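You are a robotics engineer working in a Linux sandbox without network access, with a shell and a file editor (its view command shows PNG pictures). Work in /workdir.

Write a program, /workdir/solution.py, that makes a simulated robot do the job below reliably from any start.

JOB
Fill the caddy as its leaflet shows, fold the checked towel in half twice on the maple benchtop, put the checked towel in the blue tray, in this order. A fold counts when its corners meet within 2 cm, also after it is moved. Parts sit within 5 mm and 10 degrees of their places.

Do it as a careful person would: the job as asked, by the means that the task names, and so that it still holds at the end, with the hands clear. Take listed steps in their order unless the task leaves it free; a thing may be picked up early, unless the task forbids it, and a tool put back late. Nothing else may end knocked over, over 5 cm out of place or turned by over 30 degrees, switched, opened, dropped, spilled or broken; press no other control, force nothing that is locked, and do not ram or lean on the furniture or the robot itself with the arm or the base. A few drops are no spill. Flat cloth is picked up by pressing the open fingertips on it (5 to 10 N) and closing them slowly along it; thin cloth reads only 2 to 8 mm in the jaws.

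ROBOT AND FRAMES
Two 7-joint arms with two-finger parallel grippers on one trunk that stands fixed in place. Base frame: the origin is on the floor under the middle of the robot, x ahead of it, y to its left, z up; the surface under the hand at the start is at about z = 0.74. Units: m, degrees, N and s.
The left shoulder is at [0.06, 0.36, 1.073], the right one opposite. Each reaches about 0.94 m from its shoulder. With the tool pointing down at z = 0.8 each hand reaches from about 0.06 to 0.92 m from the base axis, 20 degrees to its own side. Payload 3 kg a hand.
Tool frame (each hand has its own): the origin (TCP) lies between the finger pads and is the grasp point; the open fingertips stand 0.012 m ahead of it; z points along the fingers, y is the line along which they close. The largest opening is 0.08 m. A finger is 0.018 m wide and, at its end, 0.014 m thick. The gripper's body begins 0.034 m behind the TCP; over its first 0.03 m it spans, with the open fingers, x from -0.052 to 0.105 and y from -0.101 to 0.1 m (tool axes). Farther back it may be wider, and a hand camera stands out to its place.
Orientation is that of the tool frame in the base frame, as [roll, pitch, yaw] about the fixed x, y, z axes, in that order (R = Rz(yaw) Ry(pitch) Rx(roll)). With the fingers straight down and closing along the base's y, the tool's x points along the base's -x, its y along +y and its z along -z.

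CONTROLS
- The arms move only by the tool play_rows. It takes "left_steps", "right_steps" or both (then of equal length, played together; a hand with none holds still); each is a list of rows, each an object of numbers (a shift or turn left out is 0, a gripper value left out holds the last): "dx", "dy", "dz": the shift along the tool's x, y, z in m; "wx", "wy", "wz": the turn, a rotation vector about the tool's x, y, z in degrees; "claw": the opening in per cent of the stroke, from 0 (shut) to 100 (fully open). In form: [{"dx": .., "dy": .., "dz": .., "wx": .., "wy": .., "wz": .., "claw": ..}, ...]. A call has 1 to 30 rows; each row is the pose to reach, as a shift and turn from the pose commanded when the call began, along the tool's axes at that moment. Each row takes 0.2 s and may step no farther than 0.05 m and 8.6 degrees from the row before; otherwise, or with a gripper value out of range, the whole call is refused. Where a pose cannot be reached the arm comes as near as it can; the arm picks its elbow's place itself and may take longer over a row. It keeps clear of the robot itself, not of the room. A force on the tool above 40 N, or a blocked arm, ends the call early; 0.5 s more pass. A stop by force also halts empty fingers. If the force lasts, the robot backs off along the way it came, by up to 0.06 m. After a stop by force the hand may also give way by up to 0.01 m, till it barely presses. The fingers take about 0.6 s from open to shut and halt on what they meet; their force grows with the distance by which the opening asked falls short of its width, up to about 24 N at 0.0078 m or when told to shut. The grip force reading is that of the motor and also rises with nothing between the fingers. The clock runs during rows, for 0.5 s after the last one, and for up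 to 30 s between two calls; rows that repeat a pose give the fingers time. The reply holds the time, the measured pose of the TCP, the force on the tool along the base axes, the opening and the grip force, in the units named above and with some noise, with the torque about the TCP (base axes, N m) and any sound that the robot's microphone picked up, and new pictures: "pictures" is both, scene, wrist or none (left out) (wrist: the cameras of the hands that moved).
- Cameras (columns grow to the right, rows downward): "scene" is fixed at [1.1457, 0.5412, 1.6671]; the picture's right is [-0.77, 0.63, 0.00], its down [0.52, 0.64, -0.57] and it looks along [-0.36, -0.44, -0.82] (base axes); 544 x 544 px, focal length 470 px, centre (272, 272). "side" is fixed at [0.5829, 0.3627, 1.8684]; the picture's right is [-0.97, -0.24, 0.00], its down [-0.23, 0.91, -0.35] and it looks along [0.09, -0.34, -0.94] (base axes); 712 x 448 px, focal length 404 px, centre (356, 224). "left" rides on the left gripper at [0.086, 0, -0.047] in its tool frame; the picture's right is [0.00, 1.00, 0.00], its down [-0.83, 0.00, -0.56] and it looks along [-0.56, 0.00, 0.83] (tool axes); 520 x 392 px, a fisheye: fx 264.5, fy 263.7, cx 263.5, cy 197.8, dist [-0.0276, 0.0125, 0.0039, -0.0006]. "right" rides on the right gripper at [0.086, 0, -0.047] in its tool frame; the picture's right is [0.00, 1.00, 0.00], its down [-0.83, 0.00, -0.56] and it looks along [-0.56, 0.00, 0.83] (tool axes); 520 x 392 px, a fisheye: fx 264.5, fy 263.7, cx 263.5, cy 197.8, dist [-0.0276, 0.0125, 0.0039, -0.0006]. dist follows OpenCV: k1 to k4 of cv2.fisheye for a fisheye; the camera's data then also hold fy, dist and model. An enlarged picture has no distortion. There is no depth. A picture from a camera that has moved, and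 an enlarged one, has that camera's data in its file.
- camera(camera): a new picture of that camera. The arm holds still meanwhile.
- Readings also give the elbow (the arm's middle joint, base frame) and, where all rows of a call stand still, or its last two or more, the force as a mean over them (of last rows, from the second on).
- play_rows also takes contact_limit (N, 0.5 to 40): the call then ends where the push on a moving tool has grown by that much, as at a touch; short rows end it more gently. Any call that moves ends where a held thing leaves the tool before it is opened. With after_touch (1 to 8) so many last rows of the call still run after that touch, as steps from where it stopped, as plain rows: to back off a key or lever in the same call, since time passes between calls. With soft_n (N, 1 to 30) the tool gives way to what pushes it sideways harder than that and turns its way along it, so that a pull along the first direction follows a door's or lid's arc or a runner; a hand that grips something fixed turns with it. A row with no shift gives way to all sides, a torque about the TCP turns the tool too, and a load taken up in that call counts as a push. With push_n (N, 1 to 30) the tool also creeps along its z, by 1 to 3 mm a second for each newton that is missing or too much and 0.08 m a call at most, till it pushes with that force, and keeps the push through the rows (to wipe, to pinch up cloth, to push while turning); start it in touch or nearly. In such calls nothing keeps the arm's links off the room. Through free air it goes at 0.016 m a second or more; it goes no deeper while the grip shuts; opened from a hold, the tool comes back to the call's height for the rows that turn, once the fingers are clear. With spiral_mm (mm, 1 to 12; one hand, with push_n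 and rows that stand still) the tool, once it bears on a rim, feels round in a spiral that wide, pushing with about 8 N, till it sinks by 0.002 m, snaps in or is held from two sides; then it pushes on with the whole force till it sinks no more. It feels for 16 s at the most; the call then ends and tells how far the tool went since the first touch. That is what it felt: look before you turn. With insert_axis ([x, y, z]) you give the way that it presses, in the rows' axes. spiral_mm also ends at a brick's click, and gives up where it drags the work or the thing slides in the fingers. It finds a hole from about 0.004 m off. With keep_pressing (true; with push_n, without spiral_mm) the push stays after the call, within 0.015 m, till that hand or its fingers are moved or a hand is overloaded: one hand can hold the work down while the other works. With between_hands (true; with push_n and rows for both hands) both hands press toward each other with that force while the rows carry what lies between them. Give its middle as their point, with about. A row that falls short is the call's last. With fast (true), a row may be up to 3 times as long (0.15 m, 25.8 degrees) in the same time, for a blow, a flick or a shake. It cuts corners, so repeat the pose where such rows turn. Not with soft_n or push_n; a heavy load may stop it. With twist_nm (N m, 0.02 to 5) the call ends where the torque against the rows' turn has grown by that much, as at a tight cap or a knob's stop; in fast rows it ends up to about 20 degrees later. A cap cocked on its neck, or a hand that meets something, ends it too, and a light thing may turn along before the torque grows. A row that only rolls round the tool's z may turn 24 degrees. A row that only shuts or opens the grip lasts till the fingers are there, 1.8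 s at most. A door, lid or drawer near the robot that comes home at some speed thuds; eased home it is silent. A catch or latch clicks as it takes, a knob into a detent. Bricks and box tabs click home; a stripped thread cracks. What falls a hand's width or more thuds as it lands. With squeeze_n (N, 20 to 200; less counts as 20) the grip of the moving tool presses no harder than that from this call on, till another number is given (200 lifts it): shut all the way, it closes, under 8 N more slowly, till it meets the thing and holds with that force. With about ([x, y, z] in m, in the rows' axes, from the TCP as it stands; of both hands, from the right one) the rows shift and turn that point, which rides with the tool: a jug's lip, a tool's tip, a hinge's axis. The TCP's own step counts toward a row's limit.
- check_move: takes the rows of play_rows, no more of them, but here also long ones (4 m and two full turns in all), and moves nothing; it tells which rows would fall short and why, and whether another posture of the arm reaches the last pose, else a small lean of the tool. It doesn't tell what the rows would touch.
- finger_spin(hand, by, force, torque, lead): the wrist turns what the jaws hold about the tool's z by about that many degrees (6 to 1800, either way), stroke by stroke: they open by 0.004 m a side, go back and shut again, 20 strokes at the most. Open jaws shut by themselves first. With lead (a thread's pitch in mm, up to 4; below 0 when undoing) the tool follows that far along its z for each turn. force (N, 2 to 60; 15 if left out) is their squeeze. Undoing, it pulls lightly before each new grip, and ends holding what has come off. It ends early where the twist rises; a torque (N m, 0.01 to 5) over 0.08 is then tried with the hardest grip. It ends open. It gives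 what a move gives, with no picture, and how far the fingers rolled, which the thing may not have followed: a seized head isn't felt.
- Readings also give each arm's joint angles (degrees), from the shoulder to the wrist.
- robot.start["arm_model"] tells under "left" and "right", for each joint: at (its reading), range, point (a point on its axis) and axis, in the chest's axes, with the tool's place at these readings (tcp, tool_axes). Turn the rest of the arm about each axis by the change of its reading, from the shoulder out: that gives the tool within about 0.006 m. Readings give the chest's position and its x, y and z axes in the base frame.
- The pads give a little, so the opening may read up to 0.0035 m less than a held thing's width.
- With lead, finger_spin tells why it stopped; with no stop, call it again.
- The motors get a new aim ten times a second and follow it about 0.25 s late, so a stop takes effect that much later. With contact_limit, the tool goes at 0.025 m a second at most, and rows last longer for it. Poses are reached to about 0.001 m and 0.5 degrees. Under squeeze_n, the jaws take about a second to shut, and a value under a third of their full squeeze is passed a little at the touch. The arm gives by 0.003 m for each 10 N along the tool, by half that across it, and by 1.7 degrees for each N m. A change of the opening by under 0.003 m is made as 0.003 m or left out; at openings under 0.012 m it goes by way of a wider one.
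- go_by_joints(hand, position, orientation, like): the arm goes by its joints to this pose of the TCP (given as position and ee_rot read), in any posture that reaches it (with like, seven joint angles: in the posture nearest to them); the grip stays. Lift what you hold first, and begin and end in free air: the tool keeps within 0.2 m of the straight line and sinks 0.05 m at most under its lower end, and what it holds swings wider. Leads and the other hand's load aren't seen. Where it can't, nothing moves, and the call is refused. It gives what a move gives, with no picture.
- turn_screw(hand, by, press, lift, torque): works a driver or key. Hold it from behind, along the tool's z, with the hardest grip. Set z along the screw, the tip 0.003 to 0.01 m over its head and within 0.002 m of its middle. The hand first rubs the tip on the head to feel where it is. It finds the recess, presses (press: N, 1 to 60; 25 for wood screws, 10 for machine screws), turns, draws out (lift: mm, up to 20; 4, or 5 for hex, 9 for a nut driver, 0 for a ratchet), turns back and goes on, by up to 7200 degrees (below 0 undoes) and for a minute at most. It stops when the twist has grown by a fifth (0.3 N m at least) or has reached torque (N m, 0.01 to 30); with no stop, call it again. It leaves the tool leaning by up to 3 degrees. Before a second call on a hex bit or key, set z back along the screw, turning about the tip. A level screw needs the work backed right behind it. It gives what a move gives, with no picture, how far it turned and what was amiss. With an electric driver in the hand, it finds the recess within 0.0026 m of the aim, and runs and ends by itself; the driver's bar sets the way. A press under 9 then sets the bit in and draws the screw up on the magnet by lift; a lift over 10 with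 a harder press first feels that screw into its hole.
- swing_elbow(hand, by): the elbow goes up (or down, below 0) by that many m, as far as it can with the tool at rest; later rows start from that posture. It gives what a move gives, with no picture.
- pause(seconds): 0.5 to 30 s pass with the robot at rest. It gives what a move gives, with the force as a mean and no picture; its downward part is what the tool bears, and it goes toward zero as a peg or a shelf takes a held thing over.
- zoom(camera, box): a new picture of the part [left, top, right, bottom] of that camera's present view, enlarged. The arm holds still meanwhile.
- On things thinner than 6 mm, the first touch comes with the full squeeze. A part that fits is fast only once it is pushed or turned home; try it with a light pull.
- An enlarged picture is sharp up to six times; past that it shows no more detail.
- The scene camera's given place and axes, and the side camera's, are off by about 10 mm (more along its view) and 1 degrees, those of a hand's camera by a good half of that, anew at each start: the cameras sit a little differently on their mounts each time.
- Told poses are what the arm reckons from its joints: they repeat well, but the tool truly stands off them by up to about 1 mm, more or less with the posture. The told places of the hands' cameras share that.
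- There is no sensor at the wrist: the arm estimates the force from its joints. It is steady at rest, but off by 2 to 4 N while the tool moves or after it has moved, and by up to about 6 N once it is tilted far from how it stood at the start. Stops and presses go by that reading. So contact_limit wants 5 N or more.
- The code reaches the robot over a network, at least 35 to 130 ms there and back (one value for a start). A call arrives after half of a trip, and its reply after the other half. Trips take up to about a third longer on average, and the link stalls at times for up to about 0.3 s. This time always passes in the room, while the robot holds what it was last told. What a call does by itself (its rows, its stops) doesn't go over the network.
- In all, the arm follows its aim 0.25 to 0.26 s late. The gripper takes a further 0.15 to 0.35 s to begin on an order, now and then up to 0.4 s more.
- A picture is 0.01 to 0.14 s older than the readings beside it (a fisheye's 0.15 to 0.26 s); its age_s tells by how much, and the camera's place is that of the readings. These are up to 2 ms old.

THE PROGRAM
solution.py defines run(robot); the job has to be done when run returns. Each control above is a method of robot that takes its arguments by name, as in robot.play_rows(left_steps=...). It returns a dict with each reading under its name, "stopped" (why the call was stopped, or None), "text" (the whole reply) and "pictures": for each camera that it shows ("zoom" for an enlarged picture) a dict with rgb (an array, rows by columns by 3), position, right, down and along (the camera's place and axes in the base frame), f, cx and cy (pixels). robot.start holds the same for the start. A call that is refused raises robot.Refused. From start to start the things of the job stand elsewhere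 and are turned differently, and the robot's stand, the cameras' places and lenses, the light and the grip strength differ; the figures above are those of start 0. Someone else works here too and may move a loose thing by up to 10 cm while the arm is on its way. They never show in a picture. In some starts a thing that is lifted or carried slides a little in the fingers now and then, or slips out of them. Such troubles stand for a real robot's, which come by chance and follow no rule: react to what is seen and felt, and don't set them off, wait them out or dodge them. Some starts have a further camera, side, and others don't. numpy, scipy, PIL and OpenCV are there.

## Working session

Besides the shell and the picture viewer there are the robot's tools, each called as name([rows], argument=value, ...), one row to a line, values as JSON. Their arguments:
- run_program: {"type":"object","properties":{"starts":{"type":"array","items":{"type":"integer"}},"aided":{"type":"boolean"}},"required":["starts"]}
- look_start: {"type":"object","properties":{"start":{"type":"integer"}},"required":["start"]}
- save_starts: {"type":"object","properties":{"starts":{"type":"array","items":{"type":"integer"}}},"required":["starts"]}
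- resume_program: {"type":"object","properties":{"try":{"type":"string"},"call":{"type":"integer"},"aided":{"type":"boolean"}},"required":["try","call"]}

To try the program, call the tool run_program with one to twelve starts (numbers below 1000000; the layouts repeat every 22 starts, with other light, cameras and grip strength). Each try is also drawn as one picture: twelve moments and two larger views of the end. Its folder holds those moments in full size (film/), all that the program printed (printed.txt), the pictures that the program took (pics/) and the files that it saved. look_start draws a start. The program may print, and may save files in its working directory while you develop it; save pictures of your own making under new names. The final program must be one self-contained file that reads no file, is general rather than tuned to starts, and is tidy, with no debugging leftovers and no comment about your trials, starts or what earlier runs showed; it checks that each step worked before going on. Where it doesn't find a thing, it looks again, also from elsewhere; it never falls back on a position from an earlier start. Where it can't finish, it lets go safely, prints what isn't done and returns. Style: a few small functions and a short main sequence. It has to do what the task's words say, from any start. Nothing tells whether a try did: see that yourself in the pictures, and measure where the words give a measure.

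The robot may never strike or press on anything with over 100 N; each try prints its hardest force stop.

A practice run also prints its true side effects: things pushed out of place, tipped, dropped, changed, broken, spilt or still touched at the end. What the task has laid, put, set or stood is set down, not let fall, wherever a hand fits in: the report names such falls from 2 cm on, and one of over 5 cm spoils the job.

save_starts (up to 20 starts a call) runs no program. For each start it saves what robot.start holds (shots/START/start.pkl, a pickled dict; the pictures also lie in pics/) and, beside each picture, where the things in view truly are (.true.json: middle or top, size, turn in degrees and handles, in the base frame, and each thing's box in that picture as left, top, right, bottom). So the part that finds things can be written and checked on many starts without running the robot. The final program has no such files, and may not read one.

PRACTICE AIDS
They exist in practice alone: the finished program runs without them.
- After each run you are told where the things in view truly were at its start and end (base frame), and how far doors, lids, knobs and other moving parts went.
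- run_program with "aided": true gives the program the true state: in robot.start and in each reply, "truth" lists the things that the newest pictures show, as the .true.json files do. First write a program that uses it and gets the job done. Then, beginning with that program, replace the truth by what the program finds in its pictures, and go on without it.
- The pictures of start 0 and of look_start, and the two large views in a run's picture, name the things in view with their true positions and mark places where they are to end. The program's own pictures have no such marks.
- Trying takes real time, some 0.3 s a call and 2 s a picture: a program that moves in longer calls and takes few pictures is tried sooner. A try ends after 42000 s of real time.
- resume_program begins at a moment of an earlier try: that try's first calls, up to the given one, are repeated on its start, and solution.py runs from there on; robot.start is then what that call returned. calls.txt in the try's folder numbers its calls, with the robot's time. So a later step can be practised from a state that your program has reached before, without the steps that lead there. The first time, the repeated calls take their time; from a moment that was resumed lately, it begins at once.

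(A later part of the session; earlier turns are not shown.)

```bash
cd /workdir && cat dev/p2_see.py
```

```text
# The things' shapes, given in mm. A spot is x, y, height above the bench, heading, tilt and twist.

Shape = namedtuple("Shape", "lines solid colour symmetry handle", defaults=[()])
Find = namedtuple("Find", "spot quality")


def rectangle(length, width, z, x=0, y=0, corner=0):
    angles = np.radians(np.arange(5, 360, 10))
    around = np.c_[np.cos(angles), np.sin(angles)]
    xy = np.sign(around) * [length / 2 - corner, width / 2 - corner] + corner * around + [x, y]
    return np.c_[xy, np.full(len(xy), z)] / 1000


def ring(diameter, z, x=0, y=0):
    return rectangle(diameter, diameter, z, x, y, diameter / 2)


def pot(sections, colour, symmetry=1):
    return Shape(sections[-1:], np.vstack(sections), colour, symmetry)


def scoop(length, bowl, height, colour):
    middle = (bowl - length) / 2
    lines = [ring(bowl - 2, height + 1, middle), rectangle(length - bowl, 12.5, height - 0.7, bowl / 2)]
    handle = [np.array([*product((length / 2 - reach, length / 2), (-6.2, 6.2), (low, height - 0.7))]) / 1000
              for reach, low in ((length - bowl, height - 3.5), (4, 0))]
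    return Shape(lines, np.vstack([ring(bowl, z, middle) for z in (0, height)]), colour, 360, handle)


ANY = (-9, 9)
PALE = ((-0.1, 1), (-0.2, -0.08), (0.15, 0.3))
SHAPES = {
    "mustard pot": pot([ring(52, 0), ring(53.5, 56), ring(50.5, 76.5)], (ANY, (-0.15, 0.1), (-2, -0.27))),
    "cayenne tin": pot([rectangle(29, 42, 0), rectangle(29.6, 42, 78)], (ANY, (0.5, 2), (-0.2, 0.2)), 180),
    "cornstarch shaker": pot([ring(48, 0), ring(48, 86.5)], PALE),
    "salt shaker": pot([ring(33.5, 0), ring(34.4, 40), ring(28.7, 66)], PALE),
    "tablespoon": scoop(89.5, 35.3, 20, ((-3, -0.3), (-0.2, 0), (0.05, 0.4))),
    "teaspoon": scoop(78, 24.6, 15, ((-3, 0.1), (0.25, 1.2), (-2, -0.1))),
    "caddy": Shape([rectangle(260, 76, 26, 0, 30), rectangle(260, 60, 12, 0, -38), ring(59, 26, -89.6, 30),
                    rectangle(36, 49.5, 26, -25.5, 30), ring(54.4, 26, 36.6, 30), ring(40.6, 26, 100.5, 30),
                    ring(40.4, 12, -90.3, -40), rectangle(11, 18.5, 12, -21.1, -40), ring(31, 12, 36.3, -40),
                    rectangle(11, 18.5, 12, 100.2, -40)], None, (ANY, (0.06, 0.2), (-0.2, -0.05)), 360),
    "tray": Shape([rectangle(275, 235, 20, corner=17)], None, (ANY, (-2, -0.25), (0.35, 2)), 180),
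}


def placed(points, spot):
    return Rotation.from_euler("ZYZ", spot[3:], degrees=True).apply(points) + spot[:3] + [0, 0, BENCH]


def along(loop, gap=0.003):
    """Evenly spaced points on a closed line, each with a neighbour a little further on."""
    loop = np.vstack([loop, loop[0]])
    run = np.r_[0, np.cumsum(np.linalg.norm(np.diff(loop, axis=0), axis=1))]
    at = np.arange(gap / 2, run[-1], gap)
    return np.stack([np.transpose([np.interp(at + ahead, run, c) for c in loop.T]) for ahead in (0, 0.0005)], 1)


def field(x0, x1, y0, y1, cell):
    return np.stack(np.meshgrid(np.arange(x0, x1, cell), np.arange(y0, y1, cell), indexing="ij"), -1)


def hull(points):
    return cv2.convexHull(points.astype(np.float32), clockwise=True, returnPoints=False)[:, 0]


# Seeing

WIDE = (0.012, 0.008, 0.005, 0.003, 0.002, 0.0015)  # how far from a shape's lines edges are sought, round by round


class View:
    """A hand camera's picture. Its colours are brightness, redness and blueness against the bench's wood."""

    def __init__(self, picture, mount, fingers, usual_wood=None):
        self.picture, self.mount, self.wood = picture, mount, 0
        self.axes = np.array([picture[axis] for axis in ("right", "down", "along")])
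        self.logs = cv2.GaussianBlur(np.log(picture["rgb"].astype(np.float32) + 10), (0, 0), 0.8)
        rows, columns = np.indices(self.logs.shape[:2])
        hidden = (np.hypot(columns - picture["cx"], rows - picture["cy"]) > picture["f"]).astype(np.uint8)
        for points in fingers:
            cv2.fillConvexPoly(hidden, cv2.convexHull(self.pixels(points).astype(np.int32)), 1)
        self.logs[cv2.dilate(hidden, np.ones((11, 11))) > 0] = np.nan
        bench = self.chart(field(0.55, 1.02, -0.68, 0.68, 0.006), 0).reshape(-1, 3)
        bench = bench[bench[:, 1] > bench[:, 2] + 0.12]
        self.wood = np.median(bench, 0) if usual_wood is None else usual_wood
        for reach in (0.1, 0.06):
            self.wood = np.median(bench[np.linalg.norm((bench - self.wood)[:, 1:], axis=1) < reach], 0)

    def local(self, points):
        told = (points - self.picture["position"]) @ self.axes.T
        return (told - self.mount[:3]) @ Rotation.from_rotvec(self.mount[3:]).as_matrix()

    def pixels(self, points):
        lens, local = self.picture, self.local(points)
        across = np.linalg.norm(local[..., :2], axis=-1, keepdims=True) + 1e-9
        angle = np.minimum(np.arctan2(across, local[..., 2:]), 1.5)
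        radius = angle * np.polyval(np.r_[lens["dist"][::-1], 1], angle ** 2)
        return local[..., :2] / across * radius * [lens["f"], lens["fy"]] + [lens["cx"], lens["cy"]]

    def sample(self, pixels):
        return cv2.remap(self.logs, pixels.astype(np.float32), None, cv2.INTER_LINEAR, borderValue=[np.nan] * 3)

    def chart(self, grid, height):
        """The colours on a level plane at that height above the bench."""
        red, green, blue = np.moveaxis(self.sample(self.pixels(np.insert(grid, 2, BENCH + height, -1))), -1, 0)
        return np.stack([green, red - green, blue - green], -1) - self.wood


def likeness(chart, colour):
    return np.exp(-(((chart - np.clip(chart, *np.transpose(colour))) / [0.2, 0.06, 0.06]) ** 2).sum(-1))


def clues(charts, colour):
    """Where the charts have edges, by their doubled angle, and where they have the colour."""
    dx, dy = np.gradient(charts + charts[..., :1] * [0, 1, 1], axis=(1, 2))
    edge = np.stack([(dx ** 2 - dy ** 2).sum(-1), (2 * dx * dy).sum(-1)])
    layers = np.array([*edge / (np.hypot(*edge) + 0.01), likeness(charts, colour)], np.float32)
    layers = np.nansum(layers, 1) / np.maximum(np.isfinite(layers).sum(1), len(charts) / 2)
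    return [cv2.GaussianBlur(layer, (0, 0), 0.8) for layer in layers.astype(np.float32)]


def stencil(lines, heading):
    """The clues that level lines, given in cells, leave at this heading."""
    half = int(max(np.linalg.norm(line[..., :2], axis=-1).max() for line in lines)) + 2
    kernel = np.zeros((3, 2 * half + 1, 2 * half + 1), np.float32)
    for line in lines:
        points = line[..., :2] @ turn(heading).T
        cells = np.round(points[:, 0] + half).astype(np.int32)
        normals = -np.exp(2j * np.angle((points[:, 1] - points[:, 0]) @ [1, 1j]))
        kernel[:2, cells[:, 0], cells[:, 1]] = normals.real, normals.imag
        cv2.fillPoly(kernel[2], [cells[:, ::-1].copy()], 1)
    kernel[2] *= sum(map(len, lines)) / kernel[2].sum()
    return kernel


def level_lines(shape, stance):
    if not stance[1]:
        return [line + [0, 0, stance[0]] for line in shape.lines]
    solids = [placed(solid, np.r_[0, 0, stance[0] - BENCH, 0, stance[1:]]) for solid in (shape.solid, *shape.handle)]
    return [np.insert(solid[hull(solid[:, :2]), :2], 2, solid[:, 2].mean(), 1) for solid in solids]


def search(shape, views, area, stance, count):
    """The spots in the area where the shape shows best, in a stance of height, tilt and twist."""
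    cell, stride = (0.004, 4) if shape.solid is None else (0.002, 8)
    grid, levels, headings = field(*area, cell), {}, range(0, 360 if stance[1] else shape.symmetry, stride)
    for line in level_lines(shape, stance):
        levels.setdefault(line[0, 2], []).append(along(line, cell) / cell)
    seen = {z: clues(np.array([view.chart(grid, z) for view in views]), shape.colour) for z in levels}
    scores = np.array([sum(cv2.filter2D(layer, -1, kernel, borderType=cv2.BORDER_CONSTANT)
                           for z in levels for layer, kernel in zip(seen[z], stencil(levels[z], heading)))
                       for heading in headings])
    for _ in range(count):
        best, row, column = np.unravel_index(scores.argmax(), scores.shape)
        yield np.r_[grid[row, column], stance[0], headings[best], stance[1:]]
        scores[:, np.linalg.norm(grid - grid[row, column], axis=-1) < 0.015] = -np.inf


def edges(shape, spot, view, reach):
    """Points on the shape's lines, their normals in the picture, the edges seen by them, and the count in view."""
    loops = [] if spot[4] else list(shape.lines)
    if shape.solid is not None:
        for solid in (shape.solid, *shape.handle) if spot[4] else [shape.solid]:
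            local = view.local(placed(solid, spot))
            loops.append(solid[hull(local[:, :2] / local[:, 2:])])
    points = np.vstack([along(loop) for loop in loops])
    here, ahead = view.pixels(placed(points[:, 0], spot)), view.pixels(placed(points[:, 1], spot))
    normals = (ahead - here) @ turn(-90)
    normals /= np.linalg.norm(normals, axis=1, keepdims=True) + 1e-9
    scale = view.picture["f"] / np.linalg.norm(placed(points[:, 0], spot).mean(0) - view.picture["position"])
    shifts = np.linspace(-1, 1, 25)
    across = here[:, None] + (reach * scale + 1) * shifts[:, None] * normals[:, None]
    outward = view.sample(across + normals[:, None]) - view.sample(across - normals[:, None])
    contrast = np.linalg.norm(outward, axis=-1) * (outward[..., 2] > 0 if shape.handle else 1)
    peaks = (contrast[:, 1:-1] > np.maximum(contrast[:, :-2], 0.09)) & (contrast[:, 1:-1] >= contrast[:, 2:])
    merit = np.where(peaks, np.sqrt(contrast[:, 1:-1]) * (1.3 - shifts[1:-1] ** 2), 0)
    found, seen = peaks.any(1), across[np.arange(len(across)), merit.argmax(1) + 1]
    return points[found, 0], normals[found] / scale, seen[found], np.isfinite(contrast[:, 12]).sum()


def misses(matches, spot, views):
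    return np.concatenate([((view.pixels(placed(points, spot)) - seen) * normals).sum(1)
                           for (points, normals, seen, _), view in zip(matches, views)])


def tint(shape, spot, views):
    """How much of the shape's top has its colour."""
    line = along(level_lines(shape, spot[[2, 4, 5]])[0])[:, 0]
    inside = (line.mean(0) + np.multiply.outer([0.4, 0.8], line - line.mean(0)))[..., :2] @ turn(spot[3]).T + spot[:2]
    alike = np.array([likeness(view.chart(inside, line[0, 2]), shape.colour) for view in views])
    return np.nansum(alike) / max(np.isfinite(alike).sum(), 20)


def relief(shape, spot, views):
    """How well colour tells the shape's silhouette from its surroundings; about 1 where the shape really is."""
    told = total = 0
    for view in views:
        inside = np.zeros(view.logs.shape[:2], np.uint8)
        for solid in (shape.solid, *shape.handle):
            cv2.fillConvexPoly(inside, cv2.convexHull(view.pixels(placed(solid, spot)).round().astype(np.int32)), 1)
        near = (cv2.dilate(inside, np.ones((11, 11))) > 0) & np.isfinite(view.logs[..., 0])
        if near.sum() > 200:
            colours, sides = view.logs[near] - view.logs[near].mean(0), inside[near] - inside[near].mean()
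            told, total = told + sides @ colours @ np.linalg.pinv(colours) @ sides, total + sides @ sides
    return told / max(0.75 * total, 1)


def fit(shape, spot, views, free_height=False, reaches=WIDE[2:], tinted=True):
    """The spot refined on the edges in the views, and how well edges and colour bear it out, from 0 to 1."""
    units = np.array([1, 1, free_height, 1000 * (shape.symmetry > 1 or spot[4] > 0), 0, 0])
    for reach in reaches:
        matches = [edges(shape, spot, view, reach) for view in views]
        result = least_squares(lambda step: np.r_[0.3 * step, misses(matches, spot + step * units, views)],
                               np.zeros(6), loss="cauchy", f_scale=reach / 3, gtol=1e-12)
        spot = spot + result.x * units
    share = (np.abs(result.fun[6:]) < 0.0012).sum() / max(sum(match[3] for match in matches), 30)
    if tinted:
        share *= min(2 * tint(shape, spot, views), 1) * (relief(shape, spot, views) if shape.handle else 1)
    return Find(spot, share)


def find(shape, views, area, stances=((0, 0, 0),), **options):
    guesses = [spot for stance in stances for spot in search(shape, views, area, stance, 3)]
    return max((fit(shape, spot, views, **options) for spot in guesses), key=lambda found: found.quality)


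def adjust(spots, matches, views, reach):
    """Corrects the mount of the views' camera, and the spots of the matched things, until they suit the matches."""
    mount, before = views[0].mount, np.array([spots[name] for name in matches])
    units = np.array([[1, 1, 0, 1000 * (SHAPES[name].symmetry > 1), 0, 0] for name in matches])

    def errors(values):
        mount[:] = values[:6]
        spots.update(zip(matches, before + values[6:].reshape(-1, 6) * units))
        return np.concatenate([0.1 * values] + [misses(matches[name], spots[name], views) for name in matches])

    errors(least_squares(errors, np.r_[mount, np.zeros(units.size)], loss="cauchy", f_scale=reach / 3, gtol=1e-12).x)


def refine(spots, names, views):
    for reach in WIDE[2:]:
        matches = {name: [edges(SHAPES[name], spots[name], view, reach) for view in views] for name in names}
        adjust(spots, matches, views, reach)


def calibrate(spots, name, views, area):
    """Finds the thing in each view alone, and corrects the camera's mount until the views agree on one spot."""
    shape, stances = SHAPES[name], [(-0.01, 0, 0), (0.01, 0, 0)]
    views[0].mount[:] = 0
    finds = [find(shape, [view], area, stances, free_height=True, reaches=WIDE[1:-1]) for view in views]
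    spots[name] = best = max(finds, key=lambda found: found.quality).spot * [1, 1, 0, 1, 0, 0]
    alone = [np.r_[spot[:3], best[3] + wrap(spot[3] - best[3], shape.symmetry), 0, 0] for spot, _ in finds]
    adjust(spots, {name: [edges(shape, spot, view, 0.002) for spot, view in zip(alone, views)]}, views, 0.012)
    refine(spots, [name], views)
```

```bash
cd /workdir && cat dev/p3_caddy.py
```

```text
# Filling the caddy. A grip is a pose told from a spot's place and heading.

POTS = {"mustard pot": (-0.0896, 0.03), "cayenne tin": (-0.0255, 0.03), "cornstarch shaker": (0.0366, 0.03),
        "salt shaker": (0.1005, 0.03)}
SEATS = {**POTS, "tablespoon": (-0.0638, -0.04), "teaspoon": (0.0628, -0.04)}  # in the leaflet's order
SCOOP_GRIPS = {"tablespoon": (0.036, (-0.029, -0.0016, 0.025, 34, 14, -8)),  # by the bowl, leaning away from the pots
               "teaspoon": (0.012, (0.017, 0, 0.02, 0, 0, -10))}  # by the handle
PARTS_AREA, PARTS_MIDDLE = (0.5, 1.03, -0.7, 0.14), -0.28
SPARE_PLACES = field(0.62, 0.72, -0.5, -0.15, 0.03).reshape(-1, 2)  # where a fallen part may be put down
CLEAR, ROUNDS = BENCH + 0.19, 20
Plan = namedtuple("Plan", "pick put goal width")


def seat(spots, name):
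    return np.r_[placed(np.r_[SEATS[name], 0], spots["caddy"])[:2], 0.006, spots["caddy"][3], 0, 0]


def seated(spots, name, spot):
    x, y, z, heading, tilt, _ = spot - seat(spots, name)
    return np.hypot(x, y) < 0.004 and z < 0.0035 and abs(wrap(heading, SHAPES[name].symmetry)) < 8 and not tilt


def around(spot):
    return np.clip(np.repeat(spot[:2], 2) + [-0.2, 0.2, -0.2, 0.2], [0.51, 0.7, -0.69, -0.5], [0.8, 0.97, 0, 0.2])


def find_lying(shape, views, last):
    """A toppled pot. Its top is the end that lies away from where it stood, or the way it pointed if it lay before."""
    stances = [(np.ptp(shape.solid[:, twist // 90]) / 2, 90, twist) for twist in range(0, shape.symmetry, 90)]
    spot, quality = find(shape._replace(colour=(ANY, *shape.colour[1:])), views, around(last), stances, reaches=WIDE)
    axis = turn(spot[3]) @ [shape.solid[:, 2].max(), 0]
    if axis @ (turn(last[3])[:, 0] if last[4] else spot[:2] + axis / 2 - last[:2]) < 0:
        spot = spot + np.r_[axis, 0, 180, 0, 0]
    return Find(spot, quality * (quality > 0.42))


def find_tipped(shape, views, last):
    """A scoop that lies on its side or its rim, on the bench or the caddy's ledge."""
    middle, (radius, height) = shape.solid[:, 0].mean(), shape.solid[:, 1:].max(0)
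    slope = (radius - 0.006) / (shape.handle[0].max() - middle)
    stances = [(radius + middle * slope, 90, side * (90 - np.degrees(slope))) for side in (1, -1)] + [(height, 180, 90)]
    return find(shape, views, around(last), [*stances, *np.add(stances, [0.012, 0, 0])])


def locate(spots, name, views, area=PARTS_AREA):
    """Brings the thing's spot up to date, and tells whether it was seen."""
    shape, free, last = SHAPES[name], name in SEATS, spots.get(name)
    finds = [] if last is None else [fit(shape, last, views, free and not last[4])]
    if not finds or finds[0].quality < 0.6 or last[4]:
        finds.append(find(shape, views, area, [(0, 0, 0), (0.012, 0, 0)][:1 + free], free_height=free))
    spot, quality = max(finds, key=lambda found: found.quality)
    if last is not None and free and quality < (0.8 if shape.handle else 0.6):
        finds.append((find_tipped if shape.handle else find_lying)(shape, views, last))
        spot, quality = max(finds, key=lambda found: found.quality)
    if free and not spot[4]:
        on_caddy = room(np.r_[spot[:2], BENCH + 0.006], {"caddy": spots["caddy"]}) < 0 or spot[2] > 0.005
        spot[2] = max(spot[2], 0.006) * on_caddy
    if quality > 0.35:
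        spots[name] = spot
    return quality > 0.35


def survey(arms, spots, y):
    """Looks from above, and gives the names of the things that were seen."""
    views = arms.overlook("right", y)
    afresh = "caddy" not in spots or not locate(spots, "caddy", views)
    if afresh:
        calibrate(spots, "caddy", views, PARTS_AREA)
    seen = [name for name in ("caddy", *SEATS) if locate(spots, name, views)]
    if afresh and seen:
        refine(spots, seen, views)
    return seen


def confirm(arms, name, spot):
    found = fit(SHAPES[name], spot, [arms.look("right")], tinted=False)
    expect(found.quality > 0.33 + 0.17 * (name != "caddy" and not spot[2]), f"the {name} is not where it should be")
    return found.spot


def gripping(spot, grips):
    poses = np.array(grips, float)
    poses[..., :2] = poses[..., :2] @ turn(spot[3]).T
    poses[..., :4] += spot[:4] + [0, 0, BENCH, 0]
    poses[..., 3] = within_turn("right", poses[..., 3])
    return poses


def room(points, others):
    """How far the points are from the bench and the other things."""
    gap = 3 * (points[..., 2] - BENCH + 0.002)
    for name, spot in others.items():
        shape = SHAPES[name]
        local = (points - placed(np.zeros(3), spot)) @ Rotation.from_euler("ZYZ", spot[3:], degrees=True).as_matrix()
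        for block in shape.lines[:2] if shape.symmetry == 360 else [shape.solid]:
            outside = np.maximum(block.min(0) * [1, 1, 0] - local, local - block.max(0))
            if shape.symmetry == 1:
                outside[..., 0] = np.hypot(local[..., 0], local[..., 1]) - block[:, 0].max()
            gap = np.minimum(gap, outside.max(-1))
    return gap


def ease(poses, opening, others):
    """The margin that each pose leaves to the other things and to the arm's limits."""
    points = gripper(opening) @ rotation(poses).as_matrix().transpose(0, 2, 1) + poses[:, None, :3]
    wrist = poses[:, 3] - np.degrees(np.arctan2(poses[:, 1] + 0.36, poses[:, 0] - 0.06))
    margins = [room(points, others).min(1), 0.8 * spare_reach("right", poses) + 0.004, (150 - np.abs(wrist - 45)) / 300]
    return np.minimum(np.min(margins, 0), 0.012) - 4e-5 * np.abs(poses[:, 4:]).sum(1) - 5e-6 * np.abs(poses[:, 3])


def next_move(spots, name, others, balked):
    """Where the part goes next, its width in the jaws, and sets of grips to take it and to leave it with."""
    shape, spot = SHAPES[name], spots[name]
    top = shape.solid[:, 2].max()
    if name in SCOOP_GRIPS and (spot[2] or balked):
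        return free_scoop(name, spot, others, balked)
    if spot[4]:
        return stand_pot(shape, spot, others)
    if name in POTS:
        turns, width = [range(0, 360, 10)] if shape.symmetry == 1 else [[90], [270]], np.ptp(shape.solid[:, 0])
        grips = [[[0, 0, top - depth, yaw, lean, 0] for yaw in yaws]
                 for yaws, lean, depth in product(turns, range(-35, 36, 5), (0.017, 0.013, 0.009))]
    else:
        width, (x, y, z, yaw, pitch, roll) = SCOOP_GRIPS[name]
        grips = [[[x, y, z, yaw, pitch, roll]], [[x, y, z, yaw + 180, -pitch, -roll]]]
    return seat(spots, name), width, zip(grips, grips)


def stand_pot(shape, spot, others):
    """The move for a toppled pot: it is stood up where it lies or, without room for that, laid ready elsewhere."""
    top, width = shape.solid[:, 2].max(), np.ptp(shape.solid[:, int(spot[5] == 0)])
    pick, put = [[top - 0.017, 0, 0.004, 0, -45, 0]], [[0, 0, top - 0.017, 0, 45, 0]]

    def upright(lying):
        return np.r_[lying[:2], 0, lying[3] + lying[5], 0, 0]

    def freedom(lying):
        poses = np.vstack([gripping(lying, pick), gripping(lying * [1, 1, 0, 1, 0, 0], put)])
        return min(ease(poses, width + 0.016, others).min(), room(placed(shape.solid, lying), others).min())

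    if abs(wrap(spot[3] + 90, 180)) < 30 and freedom(spot) > 0.004:
        return upright(spot), width, [(pick, np.subtract(put, [0, 0, 0, spot[5], 0, 0]))]
    places = [np.r_[place, spot[2], heading, spot[4:]] for place, heading in product(SPARE_PLACES, (-90, 90))]
    goal = max(places, key=lambda place: freedom(place) - 0.01 * np.hypot(*(place - spot)[:2]))
    grips = [[[top / 2, 0, 0.004, *angles]] for angles in product((0, 180), range(-25, 26, 5), (-15, 0, 15))]
    return goal, width, zip(grips, grips)


def rolling_grips(name, spot):
    """Grips on a tipped scoop's bowl, each with a pitch at which it rolls onto its next face when it is let go."""
    solid = SHAPES[name].solid
    (radius, height), (drop, y) = solid[:, 1:].max(0), solid[:, 0].mean() * turn(spot[5])[:, 0]
    if spot[4] == 90:
        place, ways = (height - 0.015, y, 0.008 - drop), [(180, 15, -45), (0, -28, 32)]
    else:
        place, ways = (0, y, 0.021 - height), [(0, 32, -45), (0, -45, 32), (180, 32, -45), (180, -45, 32)]
    return 2 * radius, [([*place, yaw, pitch, 0], last_pitch) for yaw, pitch, last_pitch in ways]


def shifting_grips(name, spot):
    """Grips from many sides by which a scoop can be moved as it lies, each with its pitch."""
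    solid, (width, grip) = SHAPES[name].solid, SCOOP_GRIPS[name]
    if spot[4]:
        width = np.ptp(solid[:, 2 if spot[4] == 90 else 1])
        grip = placed(solid.mean(0), np.r_[0, 0, 0.01 - BENCH, 0, spot[4:]])
    yaws = np.add.outer([0, 180], range(-45, 46, 15)).ravel() + 90 * bool(spot[4])
    return width, [([*grip[:3], *angles], angles[1]) for angles in product(yaws, range(-30, 31, 10), range(-15, 16, 5))]


def free_scoop(name, spot, others, balked):
    """The move for a scoop that lies awkwardly: it is put down in the open and, if it can be, a face nearer upright."""
    for grips in [rolling_grips, shifting_grips] if spot[4] and not balked else [shifting_grips]:
        width, choices = grips(name, spot)
        margins = ease(gripping(spot, [grip for grip, _ in choices]), width + 0.016, others)
        if margins.max() > 0.002:
            break
    pick, pitch = choices[margins.argmax()]
    put = [0, 0, 0.022, pick[3], pitch, pick[5]]

    def freedom(goal):
        way = np.linspace(gripping(spot, pick), gripping(goal, put), 12)[1:]
        return min(ease(raised(way, 0.02), width, others).min(), room(placed(ring(160, 10), goal), others).min())

    places = [np.r_[place, 0, heading, 0, 0] for place, heading in product(SPARE_PLACES, (-90, 90))]
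    goal = max(places, key=lambda place: freedom(place) - 0.01 * np.hypot(place[0] - 0.68, place[1] - spot[1]))
    return goal, width, [([pick], [put])]


def plan_move(spots, name, balked):
    others = {key: spot for key, spot in spots.items() if key != name}
    goal, width, choices = next_move(spots, name, others, balked)
    best = -np.inf
    for picks, puts in choices:
        start, end = gripping(spots[name], picks), gripping(goal, puts)
        taking, leaving = ease(start, width + 0.016, others)[:, None], ease(end, width + 0.008, others)
        merit = np.minimum(taking, leaving) + 0.1 * (taking + leaving) - 1e-5 * np.abs(start[:, 3:4] - end[:, 3])
        merit -= 0.4 * picks[0][2]
        if merit.max() > best:
            pick, put = np.unravel_index(merit.argmax(), merit.shape)
            best, margin = merit.max(), min(taking[pick, 0], leaving[put])
            plan = Plan(picks[pick], puts[put], goal, width)
    expect(margin > -0.015, f"the hand cannot get at the {name}")
    return plan


def holds_part(arms, width):
    return abs(arms.width("right") - width + 0.002) < 0.006


def pick_up(arms, spots, name, plan):
    hover = at_height(gripping(spots[name], plan.pick), CLEAR)
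    halfway = (arms.pose("right") + hover) / 2 * [1, 1, 1, 1, 0, 0]
    arms.move({"right": [halfway, hover]}, opening=plan.width + 0.016, hold=2)
    spots[name] = confirm(arms, name, spots[name])
    pose = gripping(spots[name], plan.pick)
    arms.move({"right": [raised(pose, 0.04)]}, step=0.02, hold=2)
    expect(np.hypot(*(confirm(arms, name, spots[name]) - spots[name])[:2]) < 0.005, f"the {name} has moved")
    expect(lower(arms, pose, 8) < 0.004, f"something is in the way to the {name}")
    arms.grip(["right"], 0)
    expect(holds_part(arms, plan.width), f"the fingers missed the {name}")
    return pose


def lower(arms, pose, force=6):
    """Goes gently down to the pose, and tells how far above it the hand came to rest."""
    arms.move({"right": [pose]}, step=0.005, contact_limit=force)
    return arms.pose("right")[2] - pose[2]


def carry(arms, pose, width, lift):
    here = arms.pose("right")
    level = max(pose[2] + lift, here[2])
    arms.move({"right": [at_height(here, level)]}, step=0.015)
    arms.move({"right": [at_height(pose, level)]}, step=0.025)
    arms.move({"right": [raised(pose, 0.035)]}, step=0.012, hold=2)
    expect(holds_part(arms, width), "the part has slipped out")


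def insert(arms, pose, slack):
    """Lowers the held part into its pocket, feeling for it if the part stops more than the slack too high."""
    if all(lower(arms, raised(pose, -0.005), force) > slack + 0.005 for force in (6, 15)):
        down = rotation(pose).inv().apply([0, 0, -1]).tolist()
        arms.call("play_rows", right_steps=[{}] * 5, push_n=9, spiral_mm=4, insert_axis=down)
        expect(arms.pose("right")[2] < pose[2] + slack, "the part does not go into its pocket")


def let_go(arms, width, back=0):
    """Opens the jaws, draws them back along the fingers by that much, and rises."""
    arms.grip(["right"], width + 0.008)
    here = arms.pose("right")
    clear = here - np.r_[rotation(here).apply([0, 0, back]), 0, 0, 0]
    arms.move({"right": [clear, at_height(clear, CLEAR)]}, step=0.02, hold=2)


def move_part(arms, spots, name, balked):
    """Takes the part to its pocket; a fallen one is first put upright, one move at a time."""
    plan = plan_move(spots, name, balked)
    into_caddy = seated(spots, name, plan.goal)
    lift = 0.105 if name in POTS and np.hypot(*(plan.goal - spots[name])[:2]) > 0.01 else 0.035
    taken, goal = pick_up(arms, spots, name, plan), plan.goal
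    try:
        carry(arms, gripping(goal, plan.put), plan.width, lift)
        if into_caddy:
            spots["caddy"] = confirm(arms, "caddy", spots["caddy"])
            goal = seat(spots, name)
            arms.move({"right": [raised(gripping(goal, plan.put), 0.032)]}, hold=1)
            insert(arms, gripping(goal, plan.put), 0.01 if name in POTS else 0.004)
        else:
            lower(arms, raised(gripping(goal, plan.put), -0.012))
    except Mishap:
        spots[name] = spots[name] + (arms.pose("right") - taken) * [1, 1, 0, 1, 0, 0]
        arms.grip(["right"], 0)
        if holds_part(arms, plan.width):
            carry(arms, taken, plan.width, lift)
            lower(arms, raised(taken, -0.005))
        raise
    spots[name] = goal
    let_go(arms, plan.width, 0 if into_caddy else 0.03)
    if into_caddy:
        spots[name] = confirm(arms, name, goal)


def fill_caddy(arms, spots):
    focus, setbacks = PARTS_MIDDLE, 0
    for _ in range(ROUNDS):
        seen = survey(arms, spots, (PARTS_MIDDLE + focus) / 2 + (0, 0, 0.08, -0.1)[setbacks % 4])
        loose = [name for name in SEATS if name not in seen or not seated(spots, name, spots[name])]
        if not loose:
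            return arms.park("right")
        try:
            for name in loose:
                expect("caddy" in seen and name in seen, f"the caddy or the {name} was not seen")
                move_part(arms, spots, name, balked=setbacks % 3 == 2)
                focus, setbacks = PARTS_MIDDLE, 0
                if not seated(spots, name, spots[name]):
                    break
        except Mishap as mishap:
            print(f"Looking again: {mishap}.")
            focus = spots[name][1] if name in spots else PARTS_MIDDLE
            setbacks = 0 if isinstance(mishap, Slip) else setbacks + 1
            let_go(arms, arms.width("right"))
    raise Mishap("not in the caddy: " + ", ".join(loose))
```

```bash
cd /workdir && cat dev/p4_towel.py dev/p5_main.py
```

```text
# The towel. Before each fold its near hem hangs a little over the bench's edge, so that the jaws can take its faces.

CHECK, HALF_WIDTH, DIAGONAL = 0.0392, 0.157, 30
MARGINS = {"free": 0.035, "other": 0.023}  # from each short hem to the first red stripe
OUT_OF_SQUARE = (-0.005, 0.005)  # the offset of the open corners at which the corners of the crease meet as well
OVERHANG, JAWS_OUT, INSET, STACK_INSET = 0.021, 0.015, 0.016, 0.025
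CLOTH, LOOSE = 0.0007, 0.012  # the least width of jaws that hold cloth, and one at which it slides between them
TRAY_AREA, TOWEL_VIEW = (0.5, 1.05, 0.1, 0.7), [0.62, 0.08, 1.02, 0, -8, 0]
ELBOW_OUT = [-40, 60, 58, 140, -145, 65, 35]
Lane = namedtuple("Lane", "edge middle")


def find_tray(arms, spots):
    for y in (0.39, 0.3, 0.48):
        views = arms.overlook("left", y)
        calibrate(spots, "tray", views, TRAY_AREA)
        if fit(SHAPES["tray"], spots["tray"], views).quality > 0.5:
            return arms.park("left")
    raise Mishap("the tray was not seen")


def free_lane(arms, spots):
    """The bench's front edge, and the middle of a lane between the caddy and the tray that both hands reach across."""
    arms.move({"right": [TOWEL_VIEW]}, hold=2)
    grid = field(0.45, 0.65, -0.2, 0.3, 0.001)
    wood = (np.abs(arms.look("right").chart(grid, 0)[..., 2]) < 0.09).mean(1)
    right, left = (placed(np.vstack(SHAPES[name].lines), spots[name])[:, 1] for name in ("caddy", "tray"))
    middle = max((right.max() + left.min()) / 2, min(left.min() - HALF_WIDTH - 0.025, 0.055))
    return Lane(grid[np.argmax(wood > wood.max() / 2), 0, 0], np.clip(middle, 0.01, 0.07))


def see_towel(arms, hand, lane, height):
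    """The points of the bench that the towel covers, and the redness of each. The hand rises until it sees them."""
    grid = field(lane.edge + 0.005, 1.05, -0.3, 0.65, 0.001)
    for _ in range(3):
        redness, blueness = np.moveaxis(arms.look(hand).chart(grid, height), -1, 0)[1:]
        checks = (redness > 0.3) & (np.abs(blueness - 0.2) < 0.15)
        if checks.sum() > 150:
            alike = np.abs(blueness - np.median(blueness[checks]) - 0.015) < 0.09
            cloth = cv2.morphologyEx(alike.astype(np.uint8), cv2.MORPH_OPEN, np.ones((5, 5)))
            patches = cv2.connectedComponents(cloth * cv2.dilate(cloth * (redness > 0.05), np.ones((75, 75))))[1]
            chosen = patches == np.bincount(patches[checks], cloth[checks]).argmax()
            return grid[chosen], redness[chosen]
        arms.move({hand: [raised(arms.pose(hand), 0.03)]}, hold=2)
    raise Mishap("the towel was not seen")


def outermost(points, direction):
    return points[np.argmax(points @ turn(direction)[:, 0])]


def front_corner(arms, hand, lane, hem, overhang=OVERHANG, height=0.002):
    """Where a drooping corner would lie if it were flat, told by a stripe that is followed from the towel's middle."""
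    points, redness = see_towel(arms, hand, lane, height)
    near = points[:, 0] < lane.edge + 0.005 + 2 * CHECK
    x, out, redness = points[near, 0], SIDE[hand] * points[near, 1], redness[near]
    rows = np.unique(x)
    expect(len(rows) > 70, "the towel does not reach the bench's edge")
    border = np.polyfit(rows, [out[x == row].max() - 0.003 for row in rows], 1)
    waves, end = (redness - redness.mean()) * np.exp(2j * np.pi * x / CHECK), lane.edge - overhang
    for inset in np.arange(3, -0.5, -0.5):
        strip = np.abs((np.polyval(border, x) - out) / CHECK - inset - 0.5) < 0.5
        if strip.sum() > 2000:
            end += wrap(np.angle(waves[strip].sum()) * CHECK / (2 * np.pi) - MARGINS[hem] - end, CHECK)
    return np.array([end, SIDE[hand] * np.polyval(border, end)])


def bearing(vector):
    return np.degrees(np.arctan2(vector[1], vector[0]))


def pinching(hand, place, yaw, roll=0):
    """The most upright pose in which the hand reaches that place on the bench."""
    poses = np.array([[*place, BENCH + 0.013, yaw, pitch, roll] for pitch in sorted(range(-40, 41, 2), key=abs)])
    return poses[np.argmax(np.minimum(spare_reach(hand, poses), 0.003))]


def facing(hand, x, y, height, tilt, skew=0, heading=0):
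    """A pose for holding a hem: camera outward, fingers a little splayed, tilted about a line that may be skewed."""
    yaw = heading - SIDE[hand] * (90 + skew)
    turned = rotation([0, 0, 0, yaw, 0, -SIDE[hand] * tilt]) * Rotation.from_euler("y", 9 + skew, degrees=True)
    return np.r_[x, y, BENCH + height, wrap(turned.as_euler("ZYX", degrees=True) - [180 + yaw, 0, 180]) + [yaw, 0, 0]]


def level(x, y, height, spin=0):
    """A pose of the right hand with its fingers pointing ahead."""
    return np.array([x, y, BENCH + height, 90, spin, 90])


def draw(arms, routes, step=0.02, hold=0):
    """Moves hands that hold the towel."""
    arms.move(routes, step=step, hold=hold)
    expect(all(arms.width(hand) > CLOTH for hand in routes), "the towel has slipped out")


def glide(arms, poses, **options):
    """Moves jaws that lie loosely round the cloth. It may come off a pad then."""
    try:
        arms.move({hand: [pose] for hand, pose in poses.items()}, **options)
    except Slip:
        glide(arms, poses, **options)


def draw_hem(arms, origins, stations, **options):
    """Moves both hands through stations of forward shift, height and tilt."""
    draw(arms, {hand: [facing(hand, x + ahead, y, height, tilt) for ahead, height, tilt in stations]
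                for hand, (x, y) in origins.items()}, **options)


def pinch(arms, hand, pose, opening, slide):
    """Presses the open fingertips on the cloth and shuts them slowly along it. Tells whether they hold it."""
    arms.move({hand: [raised(pose, 0.012)]}, step=0.03, opening=opening)
    arms.move({hand: [raised(pose, -0.008)]}, step=0.004, contact_limit=5)
    shares = np.clip(np.arange(-2, 14) / 10, 0, 1).tolist()
    rows = [{"claw": claw(opening * (1 - shut)), "dy": -slide * shut} for shut in shares]
    arms.call("play_rows", push_n=7, **{hand + "_steps": rows})
    glide(arms, {hand: raised(arms.pose(hand), 0.006)}, opening=0, hold=2)
    return arms.width(hand) > CLOTH


def pinch_corner(arms, hand, lane, viewpoint, direction, grip, opening, slide=0, height=0.002):
    """Pinches the corner that points in the direction, at the pose which grip gives for it and the towel's points."""
    for _ in range(4):
        arms.move({hand: [at_height(arms.pose(hand), viewpoint[2]), viewpoint]}, opening=opening, hold=2)
        points = see_towel(arms, hand, lane, height)[0]
        rough = outermost(points, direction)
        arms.move({hand: [raised(grip(rough, points), 0.08)]}, hold=2)
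        corner = outermost(see_towel(arms, hand, lane, height)[0], direction)
        if np.linalg.norm(corner - rough) < 0.015 and pinch(arms, hand, grip(corner, points), opening, slide):
            return corner
    raise Mishap("the towel could not be pinched")


def drag(arms, lane, origins, lengths, hem, overhang):
    """Drags the towel on by the hands' lengths. Gives its tail's corners, and by how much each overhangs too far."""
    draw_hem(arms, {hand: np.add(origins[hand], [length, 0]) for hand, length in zip(SIDE, lengths)},
             [(-0.057, 0.11, 10), (0, 0.075, 20), (0, 0.075, 20), (-0.067, 0.13, 10), (-0.142, 0.16, 0)], hold=2)
    tail = {hand: front_corner(arms, hand, lane, hem, overhang) for hand in SIDE}
    return tail, np.array([lane.edge - OVERHANG - tail[hand][0] for hand in SIDE])


def lay_tail(arms, lane, origins, hem):
    """Hangs the towel before the bench and drags it on until its tail overhangs just enough. Gives those corners."""
    first = np.array([0.307, 0.309])
    for gain in (1, 0.8, 0.6, 0.6):
        draw_hem(arms, origins, [(-0.04, 0.39, 0), (-0.04, 0.19, 0), (0.09, 0.16, 0)], step=0.03)
        tail, excess = drag(arms, lane, origins, first, hem, OVERHANG + 0.005)
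        lengths, first = first, first + 0.6 * np.minimum(excess, 0.008)
        for _ in range(4):
            if excess.min() > -0.009 and excess.max() > 0.002:
                lengths = lengths + gain * (excess - 0.3 * excess[::-1]) - 0.002
                tail, excess = drag(arms, lane, origins, lengths, hem, OVERHANG)
        flat = tail["left"][1] - tail["right"][1] > 2 * HALF_WIDTH - 0.012
        if flat and excess.min() > -0.009 and excess.max() < 0.006:
            return tail
    raise Mishap("the towel does not lie straight")


def spread(arms, lane):
    """Lifts the towel by its side edges, close to its free hem, and drags it flat over the bench's edge."""
    from_side, from_hem, opening = 0.013, 0.052, 0.05

    def near_grip(corner, points):
        heading = bearing(outermost(points, 72) - corner)
        return pinching("right", corner + turn(heading) @ [from_side, -from_hem], heading)

    def far_grip(corner, points):
        heading = bearing(corner - arms.pose("right")[:2]) - 7
        return pinching("left", corner + turn(heading) @ [-from_side, -from_hem], heading - 180)

    pinch_corner(arms, "right", lane, TOWEL_VIEW, 135, near_grip, opening)
    aside = [lane.edge + 0.068, 0.147, BENCH + 0.04, 3, 8, -30]
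    draw(arms, {"right": [raised(arms.pose("right"), 0.015), aside]}, step=0.015)
    pinch_corner(arms, "left", lane, [0.8, 0.24, 0.98, -160, -20, 0], 65, far_grip, opening)
    half = HALF_WIDTH - from_side - 0.004
    swing = [(0.155, 0.11, 0.16, -60), (0.13, 0.07, 0.31, -30), (0.07, lane.middle, 0.4, 0)]
    draw(arms, {hand: [raised(arms.pose(hand), 0.035)] + [
        [*turn(angle) @ [0, side * half] + [lane.edge + ahead, y], BENCH + height, angle - 90 * side, 0, 0]
        for ahead, y, height, angle in swing] for hand, side in SIDE.items()})
    origin = lane.edge - from_hem - opening / 2 + 0.016
    lay_tail(arms, lane, {hand: [origin, lane.middle + side * half] for hand, side in SIDE.items()}, "other")
    places = {hand: arms.pose(hand)[:2] for hand in SIDE}
    draw_hem(arms, places, [(0.075, 0.13, 10), (0.13, 0.075, 20), (0.14, 0.04, 20)])
    arms.grip(SIDE, 0.04)
    arms.move({hand: [raised(arms.pose(hand), 0.06)] for hand in SIDE}, step=0.012)
    arms.move({hand: [facing(hand, lane.edge + 0.07, places[hand][1], 0.18, 0)] for hand in SIDE})


def see_corner(arms, hand, lane, y, hem, height=0.002):
    arms.swing(hand, facing(hand, lane.edge - 0.05, y, 0.11, 50), ELBOW_OUT)
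    return front_corner(arms, hand, lane, hem, height=height)


def enclose_hem(arms, lane, places, stroke=0):
    """Brings loose jaws to the faces of the overhanging hem. A stroke out toward the corners uncurls their tips."""
    def go(ahead, out, height, tilt, **options):
        glide(arms, {hand: facing(hand, lane.edge - JAWS_OUT + ahead, y + SIDE[hand] * out, height, tilt)
                     for hand, y in places.items()}, **options)

    go(-0.045, -stroke, 0.008, 82, opening=0.075)
    go(0, -stroke, 0.002, 86, step=0.01)
    arms.grip(places, LOOSE)
    go(0, stroke / 4, 0.005, 82, step=0.008)
    go(0, 0, 0.003, 80, step=0.008)


def fold_forward(arms, lane):
    """The first fold: the near corners are lifted, and come down on the far ones. Gives the lower layer's corners."""
    held = {hand: see_corner(arms, hand, lane, lane.middle + side * 0.14, "other") for hand, side in SIDE.items()}
    leads = {hand: lane.edge - JAWS_OUT - held[hand][0] for hand in SIDE}
    expect(min(leads.values()) > -0.005, "the towel does not hang far enough over the edge")
    places = {hand: held[hand][1] - side * INSET for hand, side in SIDE.items()}
    enclose_hem(arms, lane, places, 0.03)
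    arms.grip(SIDE, 0)
    origins = {hand: [lane.edge - leads[hand], places[hand]] for hand in SIDE}
    draw_hem(arms, origins, [(0, 0.06, 60), (0.02, 0.21, 20)], step=0.03)
    tail = lay_tail(arms, lane, origins, "free")
    shift = np.mean([tail[hand][1] - held[hand][1] for hand in SIDE]) + 0.006
    goals = {hand: [tail[hand][0] + leads[hand] + 0.007 - 0.0035 * SIDE[hand], places[hand] + shift] for hand in SIDE}
    draw_hem(arms, goals, [(0.105, 0.15, 25), (0.045, 0.1, 50)], step=0.015)
    draw_hem(arms, goals, [(0.012, 0.055, 65), (0, 0.025, 72)], step=0.009)
    arms.grip(SIDE, LOOSE)
    glide(arms, {hand: arms.pose(hand) + [-0.04, 0, 0.005, 0, 0, 0] for hand in SIDE}, step=0.008)
    return tail


def turn_over(start, end):
    """A hand's way over a fold. It ends with a low pull that draws the upper layer taut."""
    share = np.linspace(0, 1, 25)[1:]
    landing = end - [0, 0.022, 0, 0, 0, 0]
    radius = (landing[1] - start[1]) / 2
    way = start + np.outer(share, landing - start)
    way[:, 1] = start[1] + radius * (1 - np.cos(np.pi * share))
    way[:, 2] += 0.9 * radius * np.sin(np.pi * share)
    return [*way, *np.linspace(landing, end, 5)[1:]]


def fold_sideways(arms, lane, under):
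    """The second fold: the right corners are turned over onto the left ones, while the left hand leads the crease."""
    def crease_grip(corner, points):
        return raised(pinching("left", corner + [-0.012, 0.002], -180, 5), 0.003)

    upper = {hand: see_corner(arms, hand, lane, under[hand][1] - SIDE[hand] * INSET, "other", 0.005) for hand in SIDE}
    expect(all(np.linalg.norm(upper[hand] - under[hand]) < 0.018 for hand in SIDE), "the first fold is askew")
    left, right = ((upper[hand] + under[hand]) / 2 for hand in SIDE)
    goal = left + OUT_OF_SQUARE
    start = level(lane.edge - JAWS_OUT, right[1] + INSET, 0.004)
    end = level(start[0] + goal[0] - right[0], goal[1] - INSET, 0.024, -180)
    arms.move({"right": [start + [-0.045, 0, 0.006, 0, 0, 0]]}, opening=0.06)
    arms.move({"right": [start]}, step=0.01)
    arms.grip(["right"], 0)
    viewpoint = [lane.edge + 0.14, start[1] + 0.05, 0.93, -180, 0, 0]
    middle = pinch_corner(arms, "left", lane, viewpoint, -45, crease_grip, 0.04, 0.02, 0.008)[1] + HALF_WIDTH
    crease = arms.pose("left")
    across = np.array([crease[0] + end[0] - start[0], 2 * middle - crease[1], BENCH + 0.033, -180, 0, -10])
    draw(arms, {"right": turn_over(raised(start, 0.004), end), "left": turn_over(crease, across)}, step=0.04)
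    leave_fold(arms, lane, across, end)
    top = see_corner(arms, "left", lane, left[1] - STACK_INSET, "free", 0.009)
    expect(np.linalg.norm(top - goal) < 0.022, "the second fold is askew")
    return top


def leave_fold(arms, lane, left, right):
    """Slips the hands, which are at these poses, off the second fold."""
    arms.grip(["left"], 0.04)
    arms.move({"left": [left + [0, 0.01, 0.004, 0, 0, 20], left + [0, 0.055, 0.008, 0, 0, 20],
                        [lane.edge + 0.09, right[1] + 0.04, 0.92, -180, 0, 0]]}, step=0.015)
    arms.grip(["right"], LOOSE)
    glide(arms, {"right": right - [0.04, 0, 0, 0, 0, 0]}, step=0.008)
    arms.move({"right": [level(lane.edge - 0.07, 0.1, 0.11, -150), level(0.48, -0.25, 0.21)]})
    arms.park("right")


def take_stack(arms, lane, y):
    """Lifts all four layers by their corner, along their diagonal, so that they hang flat.

    The corner is first bent up in loose jaws, as it will be when it is let go, so that the layers end flush."""
    lift = [facing("left", *turn(-DIAGONAL) @ [ahead, 0] + [lane.edge, y], height, tilt, DIAGONAL)
            for ahead, height, tilt in ((0.02, 0.07, 25), (0.08, 0.17, 20), (0.15, 0.28, 10))]
    for thickness in (0.0038, 0.0038, 0.002):
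        enclose_hem(arms, lane, {"left": y})
        glide(arms, {"left": facing("left", lane.edge - 0.012, y + 0.002, 0.011, 55, DIAGONAL)})
        glide(arms, {"left": facing("left", lane.edge - 0.007, y + 0.001, 0.018, 30, DIAGONAL)})
        arms.grip(["left"], 0)
        if arms.width("left") > thickness:
            return draw(arms, {"left": lift})
        arms.grip(["left"], 0.02)
        glide(arms, {"left": facing("left", lane.edge - 0.05, y, 0.03, 55)}, step=0.015)
    raise Mishap("the folded towel could not be gripped")


def over_tray(tray, ahead, height, tilt, skew=DIAGONAL):
    """A pose over the diagonal that the towel will have in the tray, told from the place of its held corner."""
    heading = wrap(tray[3], 180)
    place = turn(-DIAGONAL) @ [ahead, 0] + [-0.072, HALF_WIDTH / 2 - STACK_INSET]
    return facing("left", *tray[:2] + turn(heading) @ place, height, tilt, skew, heading)


def tray_stays(arms, spots):
    """Looks at the tray again, and tells whether it is where it was."""
    before = spots["tray"]
    return locate(spots, "tray", [arms.look("left")], TRAY_AREA) and np.hypot(*(spots["tray"] - before)[:2]) < 0.015


def lay_in_tray(arms, lane, spots):
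    """Lays the hanging towel down in the tray, its lowest corner first."""
    stations = [(0.165, 0.25, 35), (0.165, 0.2, 35), (0.1, 0.14, 25), (0.035, 0.07, 25, 15), (0, 0.028, 25, 0)]
    for attempt in range(5):
        draw(arms, {"left": [over_tray(spots["tray"], 0.11, 0.27 + 0.015 * attempt, 22)]}, step=0.03, hold=3)
        if tray_stays(arms, spots):
            way = [over_tray(spots["tray"], *station) for station in stations]
            draw(arms, {"left": way[:-1]}, step=0.013, hold=1)
            if tray_stays(arms, spots):
                break
            draw(arms, {"left": way[::-1][2:]})
    else:
        raise Mishap("the tray was not seen")
    draw(arms, {"left": way[-1:]}, step=0.013)
    arms.grip(["left"], 0.03)
    away = [over_tray(spots["tray"], *station) for station in ((-0.02, 0.06, 25, 0), (0.03, 0.24, 5, 0))]
    arms.move({"left": away}, step=0.012, hold=2)
    cloth = (see_towel(arms, "left", lane, 0.012)[0] - spots["tray"][:2]) @ turn(spots["tray"][3])
    expect((np.abs(cloth) < [0.137, 0.117]).all(1).mean() > 0.95, "the towel does not lie within the tray")


def stand_down(arms):
    """Lays on the bench any cloth that the hands still hold, and takes them away."""
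    holding = [hand for hand in SIDE if CLOTH < arms.width(hand) < 0.0115]
    for hand in SIDE:
        arms.move({hand: [at_height(arms.pose(hand), max(arms.pose(hand)[2], BENCH + 0.12))]})
        if hand not in holding:
            arms.park(hand)
    if holding:
        ways = {hand: [facing(hand, 0.7, arms.pose(hand)[1], height, 0) for height in (0.2, 0.04)] for hand in holding}
        arms.move(ways)
        arms.grip(holding, 0.04)
        stand_down(arms)


def run(robot):
    arms, spots = Arms(robot), {}
    undone = ["fill the caddy", "fold the towel twice", "put the towel in the tray"]
    try:
        for hand in SIDE:
            arms.park(hand)
        fill_caddy(arms, spots)
        undone.pop(0)
        find_tray(arms, spots)
        lane = free_lane(arms, spots)
        spread(arms, lane)
        under = fold_forward(arms, lane)
        corner = fold_sideways(arms, lane, under)
        undone.pop(0)
        take_stack(arms, lane, corner[1] - STACK_INSET)
        lay_in_tray(arms, lane, spots)
        arms.park("left")
    except (Mishap, ValueError) as mishap:
        print(f"Stopped: {mishap}. Not done: {', '.join(undone)}.")
        try:
            stand_down(arms)
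        except Mishap:
            arms.grip(SIDE, 0.04)
```

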